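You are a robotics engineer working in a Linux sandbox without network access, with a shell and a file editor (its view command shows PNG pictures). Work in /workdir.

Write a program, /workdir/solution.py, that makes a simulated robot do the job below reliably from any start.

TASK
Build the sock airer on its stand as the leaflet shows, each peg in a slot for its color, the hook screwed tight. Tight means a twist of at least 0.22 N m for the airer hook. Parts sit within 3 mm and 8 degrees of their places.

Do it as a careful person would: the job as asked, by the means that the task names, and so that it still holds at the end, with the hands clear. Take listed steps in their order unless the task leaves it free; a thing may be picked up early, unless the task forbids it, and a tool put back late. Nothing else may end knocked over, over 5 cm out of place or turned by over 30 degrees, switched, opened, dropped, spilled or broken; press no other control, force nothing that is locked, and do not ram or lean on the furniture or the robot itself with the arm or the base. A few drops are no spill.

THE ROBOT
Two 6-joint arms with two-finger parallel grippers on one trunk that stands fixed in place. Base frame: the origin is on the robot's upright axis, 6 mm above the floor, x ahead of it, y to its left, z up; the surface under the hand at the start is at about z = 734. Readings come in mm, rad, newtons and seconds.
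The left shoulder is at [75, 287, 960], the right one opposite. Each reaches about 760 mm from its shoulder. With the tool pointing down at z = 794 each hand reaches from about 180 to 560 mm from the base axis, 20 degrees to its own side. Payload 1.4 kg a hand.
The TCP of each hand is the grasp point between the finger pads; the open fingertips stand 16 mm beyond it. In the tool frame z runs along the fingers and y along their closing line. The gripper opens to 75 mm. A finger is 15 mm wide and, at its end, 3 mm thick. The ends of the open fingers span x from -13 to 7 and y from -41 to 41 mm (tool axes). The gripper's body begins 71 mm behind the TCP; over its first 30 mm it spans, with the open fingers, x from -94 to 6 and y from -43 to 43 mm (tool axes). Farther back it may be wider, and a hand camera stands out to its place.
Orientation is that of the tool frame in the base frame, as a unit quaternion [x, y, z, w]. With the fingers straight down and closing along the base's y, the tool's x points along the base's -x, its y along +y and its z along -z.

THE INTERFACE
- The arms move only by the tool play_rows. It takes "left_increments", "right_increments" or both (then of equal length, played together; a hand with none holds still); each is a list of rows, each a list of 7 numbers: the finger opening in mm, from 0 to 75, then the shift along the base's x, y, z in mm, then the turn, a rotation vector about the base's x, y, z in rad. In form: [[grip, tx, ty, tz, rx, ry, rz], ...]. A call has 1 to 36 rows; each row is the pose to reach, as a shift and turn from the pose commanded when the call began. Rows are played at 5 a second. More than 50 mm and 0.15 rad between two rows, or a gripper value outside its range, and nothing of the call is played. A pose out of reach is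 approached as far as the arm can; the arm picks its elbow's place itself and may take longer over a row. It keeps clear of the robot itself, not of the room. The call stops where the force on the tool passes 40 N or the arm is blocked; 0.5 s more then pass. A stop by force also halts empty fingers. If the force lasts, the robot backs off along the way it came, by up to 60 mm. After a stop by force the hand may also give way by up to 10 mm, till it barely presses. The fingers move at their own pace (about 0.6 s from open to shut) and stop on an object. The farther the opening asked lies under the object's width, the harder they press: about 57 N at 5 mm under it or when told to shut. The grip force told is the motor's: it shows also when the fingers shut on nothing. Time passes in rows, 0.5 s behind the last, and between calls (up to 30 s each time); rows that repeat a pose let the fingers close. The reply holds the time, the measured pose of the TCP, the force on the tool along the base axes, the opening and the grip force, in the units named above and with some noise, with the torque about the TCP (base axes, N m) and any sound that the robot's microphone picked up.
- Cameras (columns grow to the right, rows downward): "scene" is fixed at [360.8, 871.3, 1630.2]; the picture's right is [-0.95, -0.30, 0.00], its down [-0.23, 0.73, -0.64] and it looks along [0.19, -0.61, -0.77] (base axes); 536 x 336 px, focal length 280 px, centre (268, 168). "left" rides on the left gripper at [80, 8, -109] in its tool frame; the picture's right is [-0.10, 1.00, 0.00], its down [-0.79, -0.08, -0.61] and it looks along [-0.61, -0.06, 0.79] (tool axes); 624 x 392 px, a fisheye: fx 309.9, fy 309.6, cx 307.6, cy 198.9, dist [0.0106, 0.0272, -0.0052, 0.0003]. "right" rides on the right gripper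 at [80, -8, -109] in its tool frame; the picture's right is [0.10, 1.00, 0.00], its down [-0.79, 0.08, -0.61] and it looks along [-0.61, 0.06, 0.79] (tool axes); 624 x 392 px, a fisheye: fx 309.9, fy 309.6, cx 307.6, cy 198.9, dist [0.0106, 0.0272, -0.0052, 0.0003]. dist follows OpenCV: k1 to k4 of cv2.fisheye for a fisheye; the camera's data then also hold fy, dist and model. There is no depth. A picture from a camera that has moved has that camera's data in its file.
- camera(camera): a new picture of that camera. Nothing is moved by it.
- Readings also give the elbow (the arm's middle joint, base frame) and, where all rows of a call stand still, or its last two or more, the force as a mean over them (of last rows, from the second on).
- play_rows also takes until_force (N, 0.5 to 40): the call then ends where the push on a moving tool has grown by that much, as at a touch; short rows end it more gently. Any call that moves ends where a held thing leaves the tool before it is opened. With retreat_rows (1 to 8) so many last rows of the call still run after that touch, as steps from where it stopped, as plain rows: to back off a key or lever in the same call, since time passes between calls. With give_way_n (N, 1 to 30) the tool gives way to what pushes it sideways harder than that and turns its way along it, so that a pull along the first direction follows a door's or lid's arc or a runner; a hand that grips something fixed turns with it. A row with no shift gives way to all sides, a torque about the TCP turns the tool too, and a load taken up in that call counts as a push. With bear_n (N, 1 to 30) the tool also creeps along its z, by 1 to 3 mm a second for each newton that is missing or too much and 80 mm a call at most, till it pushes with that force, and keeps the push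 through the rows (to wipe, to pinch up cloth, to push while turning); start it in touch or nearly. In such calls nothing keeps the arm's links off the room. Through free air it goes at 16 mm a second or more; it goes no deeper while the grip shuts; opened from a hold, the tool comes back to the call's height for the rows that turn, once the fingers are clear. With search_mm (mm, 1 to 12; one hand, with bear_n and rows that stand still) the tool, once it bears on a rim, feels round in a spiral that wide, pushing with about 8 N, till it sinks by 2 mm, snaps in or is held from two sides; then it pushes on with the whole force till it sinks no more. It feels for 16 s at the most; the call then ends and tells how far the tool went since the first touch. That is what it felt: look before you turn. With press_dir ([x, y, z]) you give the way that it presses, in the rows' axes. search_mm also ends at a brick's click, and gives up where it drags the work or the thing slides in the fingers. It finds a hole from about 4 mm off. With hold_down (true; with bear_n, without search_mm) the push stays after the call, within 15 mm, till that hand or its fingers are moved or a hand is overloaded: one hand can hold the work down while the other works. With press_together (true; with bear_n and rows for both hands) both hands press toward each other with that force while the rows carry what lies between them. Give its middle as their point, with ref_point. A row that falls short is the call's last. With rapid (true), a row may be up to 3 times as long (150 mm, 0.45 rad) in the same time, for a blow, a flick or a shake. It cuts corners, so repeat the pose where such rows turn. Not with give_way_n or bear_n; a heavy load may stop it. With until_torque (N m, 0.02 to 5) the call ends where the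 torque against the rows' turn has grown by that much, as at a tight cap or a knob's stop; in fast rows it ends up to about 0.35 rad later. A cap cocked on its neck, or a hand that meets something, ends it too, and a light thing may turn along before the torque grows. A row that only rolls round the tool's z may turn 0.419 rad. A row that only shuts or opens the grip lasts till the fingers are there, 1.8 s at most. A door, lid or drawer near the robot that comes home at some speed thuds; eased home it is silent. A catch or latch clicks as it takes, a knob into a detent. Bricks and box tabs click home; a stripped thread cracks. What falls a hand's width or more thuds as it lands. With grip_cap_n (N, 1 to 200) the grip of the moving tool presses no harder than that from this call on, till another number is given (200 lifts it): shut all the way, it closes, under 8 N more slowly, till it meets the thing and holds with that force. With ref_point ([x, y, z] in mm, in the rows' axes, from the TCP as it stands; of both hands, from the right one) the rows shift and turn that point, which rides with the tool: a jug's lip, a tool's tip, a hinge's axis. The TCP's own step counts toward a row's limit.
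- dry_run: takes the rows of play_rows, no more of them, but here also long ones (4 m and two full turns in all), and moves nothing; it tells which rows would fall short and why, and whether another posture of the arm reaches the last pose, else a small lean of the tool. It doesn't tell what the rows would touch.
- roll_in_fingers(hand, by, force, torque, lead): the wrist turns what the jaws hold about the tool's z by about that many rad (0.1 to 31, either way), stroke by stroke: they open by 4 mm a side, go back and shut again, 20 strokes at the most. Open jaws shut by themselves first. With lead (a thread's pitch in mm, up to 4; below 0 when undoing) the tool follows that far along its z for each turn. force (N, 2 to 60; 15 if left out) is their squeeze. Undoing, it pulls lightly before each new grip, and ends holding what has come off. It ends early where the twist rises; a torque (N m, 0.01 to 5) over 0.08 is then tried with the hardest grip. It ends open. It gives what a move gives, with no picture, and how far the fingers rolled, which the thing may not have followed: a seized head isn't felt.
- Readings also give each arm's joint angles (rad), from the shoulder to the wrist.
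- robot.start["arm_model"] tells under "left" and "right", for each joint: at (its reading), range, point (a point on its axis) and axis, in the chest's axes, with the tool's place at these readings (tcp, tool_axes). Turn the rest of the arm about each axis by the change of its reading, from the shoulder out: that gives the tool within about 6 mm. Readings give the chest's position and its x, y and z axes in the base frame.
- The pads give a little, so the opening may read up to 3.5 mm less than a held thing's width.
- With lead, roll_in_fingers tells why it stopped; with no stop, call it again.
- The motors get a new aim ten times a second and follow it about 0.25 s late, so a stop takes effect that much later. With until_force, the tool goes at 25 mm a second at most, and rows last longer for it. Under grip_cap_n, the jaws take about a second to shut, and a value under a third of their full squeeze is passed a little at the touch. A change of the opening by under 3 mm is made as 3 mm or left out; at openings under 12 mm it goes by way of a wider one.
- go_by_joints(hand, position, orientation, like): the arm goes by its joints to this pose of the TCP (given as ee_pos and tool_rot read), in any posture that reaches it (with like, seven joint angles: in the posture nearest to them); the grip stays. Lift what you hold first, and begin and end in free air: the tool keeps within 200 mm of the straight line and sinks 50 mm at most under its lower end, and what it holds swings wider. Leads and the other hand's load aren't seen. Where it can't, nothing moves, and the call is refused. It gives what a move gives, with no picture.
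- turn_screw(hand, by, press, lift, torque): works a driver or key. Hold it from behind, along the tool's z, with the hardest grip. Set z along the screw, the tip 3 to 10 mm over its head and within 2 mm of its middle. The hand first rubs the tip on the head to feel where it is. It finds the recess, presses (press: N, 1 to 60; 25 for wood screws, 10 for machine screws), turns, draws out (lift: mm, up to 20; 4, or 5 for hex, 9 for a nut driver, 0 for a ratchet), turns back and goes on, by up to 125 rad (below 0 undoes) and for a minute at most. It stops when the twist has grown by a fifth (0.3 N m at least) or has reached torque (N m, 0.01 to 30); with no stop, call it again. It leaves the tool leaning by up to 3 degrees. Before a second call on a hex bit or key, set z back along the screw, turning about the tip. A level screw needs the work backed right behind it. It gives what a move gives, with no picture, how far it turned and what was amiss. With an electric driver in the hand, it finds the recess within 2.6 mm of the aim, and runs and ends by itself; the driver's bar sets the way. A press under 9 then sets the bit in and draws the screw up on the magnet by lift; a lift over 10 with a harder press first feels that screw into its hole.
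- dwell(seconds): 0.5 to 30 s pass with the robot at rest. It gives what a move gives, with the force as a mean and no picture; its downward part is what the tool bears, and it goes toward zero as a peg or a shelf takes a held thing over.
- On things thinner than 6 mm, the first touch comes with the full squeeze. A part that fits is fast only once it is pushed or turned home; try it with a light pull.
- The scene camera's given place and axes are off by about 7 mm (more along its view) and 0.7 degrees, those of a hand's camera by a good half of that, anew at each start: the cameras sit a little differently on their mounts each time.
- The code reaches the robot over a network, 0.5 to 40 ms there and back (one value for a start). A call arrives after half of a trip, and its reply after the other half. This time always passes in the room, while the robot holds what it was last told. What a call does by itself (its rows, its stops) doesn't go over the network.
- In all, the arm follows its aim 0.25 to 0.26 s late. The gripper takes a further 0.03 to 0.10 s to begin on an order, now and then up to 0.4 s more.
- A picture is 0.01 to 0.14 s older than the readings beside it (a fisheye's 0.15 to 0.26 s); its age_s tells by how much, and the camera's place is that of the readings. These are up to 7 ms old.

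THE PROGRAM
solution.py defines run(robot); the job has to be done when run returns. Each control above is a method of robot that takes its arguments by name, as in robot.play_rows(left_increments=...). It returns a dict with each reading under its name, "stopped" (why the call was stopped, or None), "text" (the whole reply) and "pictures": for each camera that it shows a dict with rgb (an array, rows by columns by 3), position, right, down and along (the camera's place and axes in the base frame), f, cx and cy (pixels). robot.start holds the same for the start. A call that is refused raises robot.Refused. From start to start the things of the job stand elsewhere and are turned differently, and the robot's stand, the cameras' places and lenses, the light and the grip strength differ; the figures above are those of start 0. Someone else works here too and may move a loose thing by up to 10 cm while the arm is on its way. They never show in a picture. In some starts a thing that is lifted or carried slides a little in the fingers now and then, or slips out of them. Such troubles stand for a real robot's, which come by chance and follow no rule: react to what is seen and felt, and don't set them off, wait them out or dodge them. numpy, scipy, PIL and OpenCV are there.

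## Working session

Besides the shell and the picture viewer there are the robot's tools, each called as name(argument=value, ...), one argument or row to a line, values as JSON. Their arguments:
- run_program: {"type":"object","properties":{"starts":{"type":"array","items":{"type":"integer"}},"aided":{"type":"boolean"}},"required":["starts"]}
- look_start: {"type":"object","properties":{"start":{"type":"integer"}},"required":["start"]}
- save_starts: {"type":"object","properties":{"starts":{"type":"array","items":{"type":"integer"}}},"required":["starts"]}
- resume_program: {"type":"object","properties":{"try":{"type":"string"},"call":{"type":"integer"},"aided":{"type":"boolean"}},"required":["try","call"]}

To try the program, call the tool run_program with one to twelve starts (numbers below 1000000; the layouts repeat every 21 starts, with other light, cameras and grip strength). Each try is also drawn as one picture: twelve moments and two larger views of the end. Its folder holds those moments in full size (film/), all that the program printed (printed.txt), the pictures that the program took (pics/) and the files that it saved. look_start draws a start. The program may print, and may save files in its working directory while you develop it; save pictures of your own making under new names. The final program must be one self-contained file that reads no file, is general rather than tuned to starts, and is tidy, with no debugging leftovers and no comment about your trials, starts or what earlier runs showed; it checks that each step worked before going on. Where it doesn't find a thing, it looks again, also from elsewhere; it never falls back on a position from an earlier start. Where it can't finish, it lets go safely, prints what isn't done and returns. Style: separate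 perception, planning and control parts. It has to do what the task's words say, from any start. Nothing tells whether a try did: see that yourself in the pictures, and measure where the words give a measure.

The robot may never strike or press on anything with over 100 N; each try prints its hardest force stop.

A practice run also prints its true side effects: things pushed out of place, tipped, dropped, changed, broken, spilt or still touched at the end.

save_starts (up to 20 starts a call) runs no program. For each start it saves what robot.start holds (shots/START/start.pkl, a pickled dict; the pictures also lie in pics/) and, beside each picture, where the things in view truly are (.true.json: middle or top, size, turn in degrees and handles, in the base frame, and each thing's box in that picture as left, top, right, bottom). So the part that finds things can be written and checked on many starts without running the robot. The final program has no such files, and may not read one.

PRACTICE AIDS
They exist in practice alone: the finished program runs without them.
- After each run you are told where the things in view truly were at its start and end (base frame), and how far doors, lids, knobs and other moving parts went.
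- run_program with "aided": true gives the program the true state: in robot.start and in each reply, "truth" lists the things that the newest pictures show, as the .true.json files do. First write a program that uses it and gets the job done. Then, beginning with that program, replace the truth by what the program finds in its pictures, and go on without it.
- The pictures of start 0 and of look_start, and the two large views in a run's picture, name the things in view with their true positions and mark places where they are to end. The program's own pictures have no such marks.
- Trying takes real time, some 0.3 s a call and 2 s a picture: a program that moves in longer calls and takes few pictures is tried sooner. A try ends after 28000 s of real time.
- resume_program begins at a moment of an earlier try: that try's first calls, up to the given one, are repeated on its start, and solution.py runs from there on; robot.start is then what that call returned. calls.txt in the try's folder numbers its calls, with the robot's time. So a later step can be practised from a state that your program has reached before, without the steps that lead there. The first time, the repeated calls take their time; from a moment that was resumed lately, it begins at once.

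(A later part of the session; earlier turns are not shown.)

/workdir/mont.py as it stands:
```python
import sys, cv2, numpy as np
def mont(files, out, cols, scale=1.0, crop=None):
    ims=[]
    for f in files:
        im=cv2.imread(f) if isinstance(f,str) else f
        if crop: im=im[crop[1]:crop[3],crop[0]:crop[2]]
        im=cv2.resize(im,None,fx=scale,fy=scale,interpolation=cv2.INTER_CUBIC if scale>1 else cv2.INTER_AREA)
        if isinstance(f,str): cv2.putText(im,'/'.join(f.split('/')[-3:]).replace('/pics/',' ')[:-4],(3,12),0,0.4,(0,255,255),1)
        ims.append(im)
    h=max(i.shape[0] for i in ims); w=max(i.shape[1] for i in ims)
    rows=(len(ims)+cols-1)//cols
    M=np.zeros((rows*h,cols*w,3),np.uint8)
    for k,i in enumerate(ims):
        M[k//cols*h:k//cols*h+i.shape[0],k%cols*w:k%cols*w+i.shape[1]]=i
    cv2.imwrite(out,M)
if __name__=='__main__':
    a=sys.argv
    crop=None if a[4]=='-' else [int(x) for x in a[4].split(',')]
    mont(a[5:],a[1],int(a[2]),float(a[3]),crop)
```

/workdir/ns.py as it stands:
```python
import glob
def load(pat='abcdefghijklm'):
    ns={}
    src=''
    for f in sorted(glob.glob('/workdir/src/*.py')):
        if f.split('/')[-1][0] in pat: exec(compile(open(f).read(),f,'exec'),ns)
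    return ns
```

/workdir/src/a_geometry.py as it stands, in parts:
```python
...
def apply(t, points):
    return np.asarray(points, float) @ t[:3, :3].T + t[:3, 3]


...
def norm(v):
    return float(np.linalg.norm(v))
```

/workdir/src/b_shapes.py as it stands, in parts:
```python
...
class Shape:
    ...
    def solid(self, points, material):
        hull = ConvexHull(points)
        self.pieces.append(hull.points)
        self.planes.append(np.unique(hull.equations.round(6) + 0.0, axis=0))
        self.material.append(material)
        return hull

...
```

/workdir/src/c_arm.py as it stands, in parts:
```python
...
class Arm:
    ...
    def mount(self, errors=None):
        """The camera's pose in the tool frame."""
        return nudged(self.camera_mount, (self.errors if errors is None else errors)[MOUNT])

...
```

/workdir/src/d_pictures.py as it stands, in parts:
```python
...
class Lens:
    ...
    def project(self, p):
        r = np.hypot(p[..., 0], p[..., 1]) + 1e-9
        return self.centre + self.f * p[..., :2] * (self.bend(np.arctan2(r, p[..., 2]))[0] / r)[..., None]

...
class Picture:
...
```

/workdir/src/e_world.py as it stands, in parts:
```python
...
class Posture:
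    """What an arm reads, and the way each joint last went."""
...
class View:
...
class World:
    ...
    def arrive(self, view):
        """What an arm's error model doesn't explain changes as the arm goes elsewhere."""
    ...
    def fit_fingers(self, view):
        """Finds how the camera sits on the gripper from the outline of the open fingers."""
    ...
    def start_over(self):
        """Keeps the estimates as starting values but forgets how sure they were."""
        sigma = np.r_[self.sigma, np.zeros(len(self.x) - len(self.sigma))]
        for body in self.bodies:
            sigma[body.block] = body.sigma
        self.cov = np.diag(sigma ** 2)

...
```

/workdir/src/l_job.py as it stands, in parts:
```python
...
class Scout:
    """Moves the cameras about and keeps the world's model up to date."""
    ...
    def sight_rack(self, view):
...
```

```bash
cd /workdir && cat >> src/f_detect.py <<'EOF'


def material_odds(picture):
    """For each pixel, how much it looks like table, wood, the brown strip, the dark stand or the green knob."""
    lightness, yellowness, redness = np.moveaxis(picture.features, -1, 0)

    def within(value, low, high, soft):
        return np.clip(np.minimum(value - low, high - value) / soft + 0.5, 0, 1)

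    return {TABLE: within(lightness, -0.2, 1, 0.1) * within(yellowness, -0.13, 0.13, 0.08) * within(redness, -0.07, 0.07, 0.04),
            WOOD: within(lightness, -0.42, 1, 0.1) * within(yellowness, 0.2, 1.2, 0.1) * within(redness, 0.03, 0.27, 0.05),
            BROWN: within(lightness, -0.9, -0.2, 0.1) * within(yellowness, 0.15, 1.2, 0.1) * within(redness, 0.2, 0.7, 0.08),
            DARK: within(lightness, -2, -0.3, 0.1) * within(yellowness, -0.3, 0.12, 0.08) * within(redness, -0.14, 0.1, 0.05),
            GREEN: within(yellowness, -0.15, 0.8, 0.1) * within(redness, -1.2, -0.22, 0.1)}


def uncovered(picture, camera, solids):
    """The free pixels that none of these solids covers."""
    covered = np.zeros(picture.free.shape, np.uint8)
    for shape, t, scale in solids:
        for piece in shape.pieces:
            points = apply(inv(camera) @ t, (piece[:, None] + piece).reshape(-1, 3) * scale / 2)
            if points[:, 2].min() > 0:
                cv2.fillConvexPoly(covered, cv2.convexHull(picture.lens.project(points).round().astype(np.int32)), 1)
    return picture.free & (cv2.dilate(covered, np.ones((3, 3), np.uint8)) == 0)


class TopView:
    """What the pictures show on a level plane, as maps of each material. Sights are (picture, camera, usable pixels)."""

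    CELL, CORNER, SIZE = 2.5, np.array([-350.0, -750.0]), (540, 780)

    def __init__(self, sights, height):
        points = np.dstack([self.CORNER + self.CELL * np.dstack(np.indices(self.SIZE)), np.full(self.SIZE, height)])
        self.weight = np.zeros(self.SIZE, np.float32)
        self.maps = {}
        for picture, camera, usable in sights:
            seen = apply(inv(camera), points).astype(np.float32)
            uv = picture.lens.project(seen).astype(np.float32)
            distance = np.linalg.norm(seen, axis=-1)
            steepness = (camera[2, 3] - height) / distance
            weight = cv2.remap(usable.astype(np.float32), uv, None, cv2.INTER_NEAREST) * (steepness > 0.35)
            weight *= steepness ** 4 * (400 / np.maximum(distance, 200)) ** 2
            self.weight += weight
            for material, odds in material_odds(picture).items():
                self.maps[material] = self.maps.get(material, 0) + weight * cv2.remap(odds, uv, None, cv2.INTER_LINEAR)
        self.maps = {material: total / (self.weight + 1e-6) for material, total in self.maps.items()}
        self.maps[None] = np.maximum(self.maps[TABLE], 0.6 * (self.weight == 0))

    def at(self, material, xy):
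        cell = np.clip(((xy - self.CORNER) / self.CELL).round().astype(int), 0, np.array(self.SIZE) - 1)
        return self.maps[material][cell[..., 0], cell[..., 1]]

    def places(self, material, stride=1):
        return self.CORNER + self.CELL * stride * np.argwhere(self.maps[material][::stride, ::stride] > 0.4)
EOF
cat > off.py <<'EOF'
import os;os.environ['OMP_NUM_THREADS']='1'
import ns,pickle,numpy as np,sys,cv2,glob,time
N=ns.load();globals().update({k:v for k,v in N.items() if not k.startswith('_')})
from mont import mont
np.set_printoptions(precision=2,suppress=True,linewidth=200)
def survey_dir(k): return sorted(glob.glob(f'runs/00[89]_start{k}')+glob.glob(f'runs/010_start{k}'))[-1]
def boot(k):
    s,LOG=pickle.load(open(survey_dir(k)+'/log.pkl','rb'))
    class R: start=s
    S=Scout(R);W=S.world;views=[]
    for i,(h,q,way,gap,data) in enumerate(LOG):
        A=W.arms[h];v=View(A,Posture(q,way,gap),Picture(data,A.mount(),gap));v.rgb=data['rgb'];views.append(v)
        if i<2: W.fit_fingers(v)
        elif i<len(LOG)-20: S.sight_rack(v)
    W.start_over()
    for v in views[:2]: W.fit_fingers(v)
    for v in views: W.arrive(v);W.fit(v)
    return S,W,views
EOF
cat > t9.py <<'EOF'
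from off import *
ims=[]
for k in map(int,sys.argv[1:]):
    t=time.time();S,W,views=boot(k);t1=time.time()
    sol=[W.solid(b) for b in W.bodies]
    T=TopView([(v.picture,W.camera(v),uncovered(v.picture,W.camera(v),sol)) for v in views],W.table+8)
    im=sum(T.maps[m][...,None]*np.array(c) for m,c in((TABLE,(200,200,200)),(WOOD,(0,220,255)),(BROWN,(0,0,200)),(DARK,(160,60,0)),(GREEN,(0,255,0))))
    ims.append(np.clip(im,0,255).astype(np.uint8)[::-1,::-1].copy());print(k,W.scale,W.table,t1-t,time.time()-t1)
mont(ims,'v/a.png',2,1)
EOF
```

```text
(no output)
```

```bash
cd /workdir && ls && wc -l src/*.py && cat src/a_geometry.py src/b_shapes.py src/c_arm.py
```

```text
__pycache__
ba.pkl
ba.py
cal0.pkl
dev.py
geo.py
kinfit.py
kinfit2.py
kinfit3.py
lib0.py
meas.py
mont.py
ns.py
off.py
pics
runs
sfm.py
shots
solution.py
src
start0
t1.py
t2.py
t3.out
t3.py
t4.py
t5.py
t6.py
t7.py
t8.py
t9.py
v
w0.pkl
   86 src/a_geometry.py
  161 src/b_shapes.py
  174 src/c_arm.py
  186 src/d_pictures.py
  282 src/e_world.py
  108 src/f_detect.py
  121 src/g_space.py
   62 src/j_control.py
   91 src/l_job.py
 1271 total
import itertools
import math
from dataclasses import dataclass, field

import cv2
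import numpy as np
from scipy.spatial import ConvexHull
from scipy.spatial.transform import Rotation

# =============================================================================
# Geometry. Lengths are in mm, angles in rad; a pose is a 4 x 4 matrix.
# =============================================================================

DEG = math.pi / 180
X, Y, Z = np.eye(3)
DOWN = np.diag([-1.0, 1.0, -1.0])


def unit(v):
    v = np.asarray(v, float)
    return v / (np.linalg.norm(v, axis=-1, keepdims=True) + 1e-12)


def skew(v):
    return np.array([[0, -v[2], v[1]], [v[2], 0, -v[0]], [-v[1], v[0], 0]])


def rot(w):
    """Rotation matrix of a rotation vector."""
    angle = math.sqrt(w[0] * w[0] + w[1] * w[1] + w[2] * w[2])
    if angle < 1e-9:
        return np.eye(3)
    k = skew(w) / angle
    return np.eye(3) + math.sin(angle) * k + (1 - math.cos(angle)) * (k @ k)


def rotvec(r):
    return Rotation.from_matrix(r).as_rotvec()


def pose(p=(0, 0, 0), r=None):
    t = np.eye(4)
    t[:3, 3] = p
    if r is not None:
        t[:3, :3] = r
    return t


def flat_pose(p, yaw):
    return pose(p, rot(Z * yaw))


def inv(t):
    return pose(-t[:3, :3].T @ t[:3, 3], t[:3, :3].T)


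def apply(t, points):
    return np.asarray(points, float) @ t[:3, :3].T + t[:3, 3]


def shifted(t, d):
    return pose(t[:3, 3] + d, t[:3, :3])


def nudged(t, d):
    """The pose shifted by d[:3] and turned by d[3:] about its own origin, in world axes."""
    return pose(t[:3, 3] + d[:3], rot(d[3:]) @ t[:3, :3])


def difference(a, b):
    """The nudge that takes pose b to pose a."""
    return np.r_[a[:3, 3] - b[:3, 3], rotvec(a[:3, :3] @ b[:3, :3].T)]


def yaw_of(t):
    return math.atan2(t[1, 0], t[0, 0])


def wrap(angle, period=2 * math.pi):
    return (angle + period / 2) % period - period / 2


def norm(v):
    return float(np.linalg.norm(v))


# =============================================================================
# The kit. Sizes are those of a kit of scale 1; the scale is measured at run time.
# =============================================================================

TABLE, WOOD, BROWN, DARK, STEEL, YELLOW, BLUE, RED, GREEN = range(9)


def corners(lo, hi):
    return np.array(list(itertools.product(*zip(lo, hi))), float)


def ring(radius, z, sides=12):
    a = np.arange(sides) * 2 * math.pi / sides
    return np.c_[radius * np.cos(a), radius * np.sin(a), np.full(sides, z)]


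class Shape:
    """Convex pieces for hiding and collisions, and edge samples for fitting pictures.

    An edge sample is a row: point, tangent, the two face normals, rounding radius (-1: a hole's rim), material.
    """

    def __init__(self):
        self.pieces, self.planes, self.material, self.edges = [], [], [], []

    def solid(self, points, material):
        hull = ConvexHull(points)
        self.pieces.append(hull.points)
        self.planes.append(np.unique(hull.equations.round(6) + 0.0, axis=0))
        self.material.append(material)
        return hull

    def edge(self, a, b, face_a, face_b, material, radius=0.0, spacing=4.0):
        a, b = np.array(a, float), np.array(b, float)
        count = int(max(1, min(40, round(norm(b - a) / spacing))))
        inset = radius * (np.array(face_a) + face_b)
        for t in (np.arange(count) + 1) / (count + 1):
            self.edges.append([*(a + t * (b - a) - inset), *unit(b - a), *face_a, *face_b, radius, material])

    def outline(self, points, material, radius=0.0, spacing=4.0):
        hull = ConvexHull(points)
        normals = hull.equations[:, :3]
        for i, (triangle, neighbours) in enumerate(zip(hull.simplices, hull.neighbors)):
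            for k, j in enumerate(neighbours):
                if i < j and normals[i] @ normals[j] < 0.9995:
                    a, b = hull.points[np.delete(triangle, k)]
                    trim = radius * unit(b - a)
                    self.edge(a + trim, b - trim, normals[i], normals[j], material, radius, spacing)

    def add(self, points, material, radius=0.0, spacing=4.0):
        self.solid(points, material)
        self.outline(points, material, radius, spacing)

    def slotted_strip(self, length, height, slots):
        half, side, (sx, sy) = length / 2, STRIP_WIDTH / 2, np.array(SLOT) / 2
        self.outline(corners((-half, -side, 0), (half, side, height)), WOOD)
        cuts = [-half] + [x + d for x in slots for d in (-sx, sx)] + [half]
        for a, b in zip(cuts[::2], cuts[1::2]):
            self.solid(corners((a, -sy, 0), (b, sy, height)), WOOD)
        for s in (-1, 1):
            self.solid(corners((-half, s * sy, 0), (half, s * side, height)), WOOD)
            for x in slots:
                self.edge((x - sx, s * sy, height), (x + sx, s * sy, height), Z, -s * Y, WOOD, spacing=3.5)
                self.edge((x + s * sx, -sy, height), (x + s * sx, sy, height), Z, -s * X, WOOD, spacing=2.5)

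    def hole(self, x, z, radius, material):
        for out in ring(1, 0):
            self.edges.append([*(radius * out + (x, 0, z)), -out[1], out[0], 0, *Z, *-out, -1.0, material])

    def pin(self, x, bottom, top):
        self.solid(corners((x - PIN_RADIUS, -PIN_RADIUS, bottom), (x + PIN_RADIUS, PIN_RADIUS, top)), STEEL)

    def boxes(self):
        return [(piece.min(0), piece.max(0)) for piece in self.pieces]

    def done(self, *bounds):
        """Bounds are the few boxes that the arms keep clear of."""
        most = max(map(len, self.planes))
        self.planes = np.array([p[np.arange(most) % len(p)] for p in self.planes])
        self.low, self.high = np.vstack(self.pieces).min(0), np.vstack(self.pieces).max(0)
        self.bounds = np.array(bounds or [(self.low, self.high)], float)
        self.material, self.edges = np.array(self.material), np.array(self.edges, float).reshape(-1, 14)
        return self


STRIP_WIDTH, SLOT, PIN_RADIUS = 28.0, (18.0, 12.2), 4.0
BAR_LENGTH, BAR_HEIGHT, INNER_SLOT, OUTER_SLOT = 270.0, 12.0, 60.0, 115.0
SPINE_LENGTH, SPINE_HEIGHT, SPINE_BLOCKS, END_SLOT, NOTCH_PITCH, NOTCH_WIDTH = 336.0, 14.0, 22.0, 148.0, 100.0, 29.4
SIDE_PIN_TOP, STUD_TOP = 36.0, 47.0
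COVER_LENGTH, COVER_HEIGHT = 228.0, 10.0
POST_PITCH, POST_TOP, POST_PIN_TOP = 50.0, 75.0, 97.0
RACK_SIZE, RACK_PITCH = (216.0, 200.0, 66.0), (54.0, 50.0)
RACK_PEGS = ((YELLOW, BLUE, YELLOW, BLUE), (BLUE, RED, BLUE, YELLOW), (YELLOW, BLUE, YELLOW, BLUE), (None, None, RED, YELLOW))
CAP, PEG_REACH = (22.0, 16.0, 14.0), 60.0
KNOB_RADIUS, KNOB_HEIGHT, LOOP_CENTRE, LOOP_RADIUS = 15.0, 16.0, 55.0, 16.0


def make_bar():
    shape = Shape()
    shape.slotted_strip(BAR_LENGTH, BAR_HEIGHT, (-OUTER_SLOT, -INNER_SLOT, INNER_SLOT, OUTER_SLOT))
    shape.hole(0, BAR_HEIGHT, 4.5, WOOD)
    return shape.done()


def make_spine():
    shape, side = Shape(), STRIP_WIDTH / 2
    shape.slotted_strip(SPINE_LENGTH, SPINE_HEIGHT, (-END_SLOT, END_SLOT))
    for s in (-1, 1):
        for a, b in ((NOTCH_WIDTH / 2, NOTCH_PITCH - NOTCH_WIDTH / 2), (NOTCH_PITCH + NOTCH_WIDTH / 2, 124)):
            shape.add(corners((s * a, -side, SPINE_HEIGHT), (s * b, side, SPINE_BLOCKS)), WOOD, spacing=6)
        shape.hole(s * POST_PITCH, SPINE_BLOCKS, 4.4, WOOD)
        shape.pin(s * NOTCH_PITCH, SPINE_HEIGHT, SIDE_PIN_TOP)
    shape.pin(0, SPINE_HEIGHT, STUD_TOP)
    return shape.done(((-SPINE_LENGTH / 2, -side, 0), (SPINE_LENGTH / 2, side, SPINE_HEIGHT)),
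                      *[box for box in shape.boxes() if box[0][2] == SPINE_HEIGHT])


def make_cover():
    shape = Shape()
    shape.add(corners((-COVER_LENGTH / 2, -STRIP_WIDTH / 2, 0), (COVER_LENGTH / 2, STRIP_WIDTH / 2, COVER_HEIGHT)), BROWN)
    for x in (-NOTCH_PITCH, 0, NOTCH_PITCH):
        shape.hole(x, COVER_HEIGHT, 4.5, BROWN)
    return shape.done()


def make_stand():
    shape = Shape()
    shape.add(corners((-85, -40, 0), (85, 40, 10)), DARK, 1.0, 7)
    for x in (-POST_PITCH, POST_PITCH):
        shape.add(corners((x - 15, -25, 0), (x + 15, 25, POST_TOP)), DARK, 1.0, 5)
        shape.pin(x, POST_TOP, POST_PIN_TOP)
    return shape.done(*shape.boxes())


def make_rack():
    shape, (x, y, z) = Shape(), np.array(RACK_SIZE) * (0.5, 0.5, 1)
    shape.add(corners((-x, -y, z - 10), (x, y, z)), DARK, spacing=10)
    for s in (-1, 1):
        shape.add(corners((s * x, -y, 0), (s * (x - 8), y, z - 10)), DARK, spacing=14)
    return shape.done()


def make_peg(colour):
    """Its origin is under the cap, where it rests on a slot."""
    shape, (x, y, z) = Shape(), np.array(CAP) * (0.5, 0.5, 1)
    shape.add(corners((-x, -y, 0), (x, y, z)), colour, 2.0, 3.5)
    shape.add(np.r_[corners((-8, -5, -45), (8, 5, 0)), corners((-4, -5, -PEG_REACH), (4, 5, -PEG_REACH + 1))], colour)
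    return shape.done(*shape.boxes())


def make_hook():
    """Its origin is in the knob's open face; the loop lies in the x-z plane."""
    shape = Shape()
    shape.add(np.r_[ring(KNOB_RADIUS, 0), ring(KNOB_RADIUS, KNOB_HEIGHT), ring(8, 23)], GREEN)
    return shape.done()


BAR, SPINE, COVER, STAND, RACK, HOOK = make_bar(), make_spine(), make_cover(), make_stand(), make_rack(), make_hook()
PEGS = {colour: make_peg(colour) for colour in (YELLOW, BLUE, RED)}
RACK_SLOTS = [(np.array([(i - 1.5) * RACK_PITCH[0], (j - 1.5) * RACK_PITCH[1], RACK_SIZE[2]]), colour)
              for j, row in enumerate(RACK_PEGS) for i, colour in enumerate(row) if colour]
# =============================================================================
# The arm: kinematics as read, and the errors that lie between reading and truth.
# =============================================================================

HANDS = ('left', 'right')
MOVING_JOINTS = [0, 1, 3, 4, 5, 6]
ELBOW_MIN = 0.33

# The error terms of one arm, and how large each may be before anything has been seen.
BASE, OFFSET, SAG, PLAY, BACKLASH, MOUNT, DRIFT = (slice(a, b) for a, b in (
    (0, 6), (6, 12), (12, 18), (18, 24), (24, 30), (30, 36), (36, 42)))
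ERROR_SIGMA = np.r_[[10, 10, 10], np.array([1.0, 1.0, 1.0]) * DEG,
                    np.array([1.5, 2, 2, 2.5, 2.5, 2.5]) * DEG,
                    np.array([0, 0.12, 0.3, 0.5, 0.5, 0.3]) * DEG,
                    np.array([0, 0, 0, 0.1, 0.15, 0.1]) * DEG,
                    np.array([0.1, 0.04, 0.04, 0.05, 0.08, 0.08]) * DEG,
                    [3.5, 3.5, 3.5], np.array([0.4, 0.4, 0.4]) * DEG,
                    [0.7, 0.7, 0.7], np.array([0.13, 0.13, 0.13]) * DEG]


def turns(axis, angles):
    """Rotation matrices about one of the coordinate axes."""
    r = np.zeros(np.shape(angles) + (3, 3))
    i, j = (axis + 1) % 3, (axis + 2) % 3
    r[..., axis, axis] = 1
    r[..., i, i] = r[..., j, j] = np.cos(angles)
    r[..., j, i] = np.sin(angles)
    r[..., i, j] = -r[..., j, i]
    return r


class Arm:
    """A swivel, three pitch joints in one plane, a wrist yaw and a roll. The right arm mirrors the left.

    Places in the arm's plane are complex numbers: reach + 1j * height.
    """

    def __init__(self, start, side):
        model = start['arm_model'][side]
        self.side = side
        self.sign = 1 if side == 'left' else -1
        mirror = np.array([1, self.sign, 1])
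        self.mirror = np.outer(np.r_[mirror, 1], np.r_[mirror, 1])
        at, axes, points, limits = (np.array(model[k])[MOVING_JOINTS] for k in ('at', 'axis', 'point', 'range'))
        points = points + start['chest position']
        self.low, self.high = limits.T.copy()
        self.low[2] = ELBOW_MIN
        wrist = points[4] + axes[4] * ((points[5] - points[4]) @ axes[4])
        self.to_wrist = np.array(model['tool_axes']) @ (wrist - model['tcp'] - start['chest position']) * mirror
        self.foot = points[0] * (1, 1, 0)
        radial = np.array([math.cos(at[0]), -self.sign * math.sin(at[0]), 0])
        chain = np.array([complex((p - self.foot) @ radial, p[2]) for p in (*points[1:4], wrist)])
        self.shoulder = chain[0]
        self.links = np.diff(chain) * np.exp(1j * np.cumsum(at[1:4]))
        self.errors = np.zeros(len(ERROR_SIGMA))
        self.camera_mount = None

    def chain(self, q):
        """Shoulder, elbow, fore wrist and wrist in the base frame."""
        links = self.links * np.exp(-1j * np.cumsum(q[..., 1:4], -1))
        places = self.shoulder + np.cumsum(np.concatenate([0 * links[..., :1], links], -1), -1)
        swivel = -self.sign * q[..., :1]
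        return self.foot + np.stack([places.real * np.cos(swivel), places.real * np.sin(swivel), places.imag], -1)

    def fk(self, q):
        q = np.asarray(q, float)
        t = np.zeros(q.shape[:-1] + (4, 4))
        t[..., :3, :3] = (turns(2, -q[..., 0]) @ turns(1, q[..., 1:4].sum(-1) - math.pi)
                          @ turns(0, q[..., 4] - math.pi / 2) @ turns(2, q[..., 5]) @ DOWN)
        t[..., :3, 3] = self.chain(q)[..., 3, :] * (1, self.sign, 1) - t[..., :3, :3] @ self.to_wrist
        t[..., 3, 3] = 1
        return t * self.mirror

    def ik(self, t):
        """Joint angles for tool poses. Beyond reach the elbow's angle falls under its limit."""
        t = t * self.mirror
        r = t[..., :3, :3]
        wrist = t[..., :3, 3] + r @ self.to_wrist - self.foot * (1, self.sign, 1)
        swivel = np.arctan2(wrist[..., 1], wrist[..., 0])
        r = turns(2, -swivel) @ r
        pitch = math.pi - np.arctan2(r[..., 0, 2], -r[..., 2, 2])
        lean = np.arcsin(np.clip(r[..., 1, 2], -1, 1))
        r = turns(0, -lean) @ turns(1, math.pi - pitch) @ r @ DOWN
        span = np.hypot(wrist[..., 0], wrist[..., 1]) + 1j * wrist[..., 2] - self.shoulder - self.links[2] * np.exp(-1j * pitch)
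        a, b = np.abs(self.links[:2])
        cosine = (np.abs(span) ** 2 - a * a - b * b) / (2 * a * b)
        elbow = np.arccos(np.clip(cosine, -1, 1)) + np.angle(self.links[1] / self.links[0]) - np.maximum(cosine - 1, 0)
        shoulder = np.angle((self.links[0] + self.links[1] * np.exp(-1j * elbow)) / span)
        return np.stack([-swivel, shoulder, elbow, pitch - shoulder - elbow, lean + math.pi / 2,
                         np.arctan2(r[..., 1, 0], r[..., 0, 0])], -1)

    def loads(self, q):
        """Roughly what gravity loads each joint with, in N m."""
        shoulder, elbow, fore, wrist = np.moveaxis(self.chain(q), -2, 0)
        t = self.fk(q)
        hand = t[..., :3, 3] + t[..., :3, :3] @ (-35, 0, -90)
        frame = turns(2, -self.sign * q[..., 0])
        yaw_axis = self.sign * (frame @ turns(1, q[..., 1:4].sum(-1) - math.pi))[..., 0]

        def moment(axis, point, masses):
            lever = sum(mass * (place - point) for mass, place in masses)
            return 9.81e-3 * (lever[..., 0] * axis[..., 1] - lever[..., 1] * axis[..., 0])

        masses = [(1.4, (shoulder + elbow) / 2), (1.0, (elbow + fore) / 2), (0.4, fore), (0.4, wrist), (0.8, hand)]
        return np.stack([0 * q[..., 0], moment(frame[..., 1], shoulder, masses), moment(frame[..., 1], elbow, masses[1:]),
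                         moment(frame[..., 1], fore, masses[3:]), moment(yaw_axis, wrist, masses[4:]),
                         moment(-self.sign * t[..., :3, 2], wrist, masses[4:])], -1)

    def joint_errors(self, q, last_way, errors):
        loads = self.loads(q)
        return (errors[..., OFFSET] + errors[..., SAG] * loads + errors[..., PLAY] * np.tanh(loads / 0.05)
                - errors[..., BACKLASH] * last_way)

    def base_error(self, errors):
        centre = self.foot + Z * self.shoulder.imag
        return pose(centre + errors[BASE][:3], rot(errors[BASE][3:])) @ pose(-centre)

    def true_tool(self, q, last_way=0, errors=None):
        """Where the tool truly is when the joints read q."""
        errors = self.errors if errors is None else errors
        q = np.asarray(q, float)
        t = self.base_error(errors) @ self.fk(q + self.joint_errors(q, last_way, errors))
        t[..., :3, 3] += errors[DRIFT][:3]
        t[..., :3, :3] = rot(errors[DRIFT][3:]) @ t[..., :3, :3]
        return t

    def readings_for(self, t, last_way=0):
        """What the joints read when the tool truly is at t."""
        t = np.array(t)
        t[..., :3, 3] -= self.errors[DRIFT][:3]
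        t[..., :3, :3] = rot(-self.errors[DRIFT][3:]) @ t[..., :3, :3]
        true = self.ik(inv(self.base_error(self.errors)) @ t)
        return true - self.joint_errors(true - self.errors[OFFSET], last_way, self.errors)

    def slack(self, q):
        """How far the joints stay inside their ranges."""
        return np.minimum(q - self.low, self.high - q).min(-1)

    def mount(self, errors=None):
        """The camera's pose in the tool frame."""
        return nudged(self.camera_mount, (self.errors if errors is None else errors)[MOUNT])

    def joints_from(self, reply):
        """The joint readings, sharpened by the reading of the TCP."""
        q = np.array(reply[self.side + '_joint angles'])[MOVING_JOINTS]
        places = self.fk(q + np.r_[np.zeros((1, 6)), 1e-4 * np.eye(6)])[:, :3, 3]
        jacobian = (places[1:] - places[0]).T * 1e4
        miss = reply[self.side + '_ee_pos'] - places[0]
        return q + jacobian.T @ np.linalg.solve(jacobian @ jacobian.T + 1e5 * np.eye(3), miss)


# The gripper in the tool frame. A finger's outline as the camera sees it: x, y beyond the pad, z.
FINGER_OUTLINE = np.array([(-84, 3.5, -66), (-33, 0.7, -18), (-6, 0, 14), (5.5, 0, 15.3), (6.8, 2.4, 13.5),
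                           (7.3, 6.6, -14), (7, 22, -50), (7, 25.5, -66)])
FULL_GAP = 75.0


def finger_outline(side, gap, steps=6):
    along = np.linspace(0, len(FINGER_OUTLINE) - 1, steps * (len(FINGER_OUTLINE) - 1) + 1)
    points = np.stack([np.interp(along, range(len(FINGER_OUTLINE)), column) for column in FINGER_OUTLINE.T], 1)
    return (points + Y * gap / 2) * (1, side, 1)


def gripper_balls(gap):
    """Balls (x, y, z, radius) that stand for the gripper's fingers, body and camera."""
    balls = []
    for z in (15.5, 11, 6, 0, -7, -14, -24, -36, -50, -64):
        front, back = np.interp(z, (-66, -18, 15.5), (-84, -33, -5.5)), np.interp(z, (11, 15.5), (7, 5.5))
        thickness = np.interp(z, (-66, -50, -14, 15.5), (25, 22, 6.6, 3))
        for x in np.linspace(front, back, 2 + int((back - front) / max(6, (16 - z) / 5))):
            balls += [(x, side * (gap / 2 + y), z, 0) for side in (-1, 1) for y in (0, thickness)]
    balls += [(x, y, -82, 13) for x in (-83, -57, -31, -5) for y in (-36, -12, 12, 36)]
    balls += [(-44, 0, -122, 48), (-44, 0, -170, 42), (20, 0, -122, 16), (50, 0, -122, 16), (86, 0, -117, 27)]
    return np.array(balls)
```

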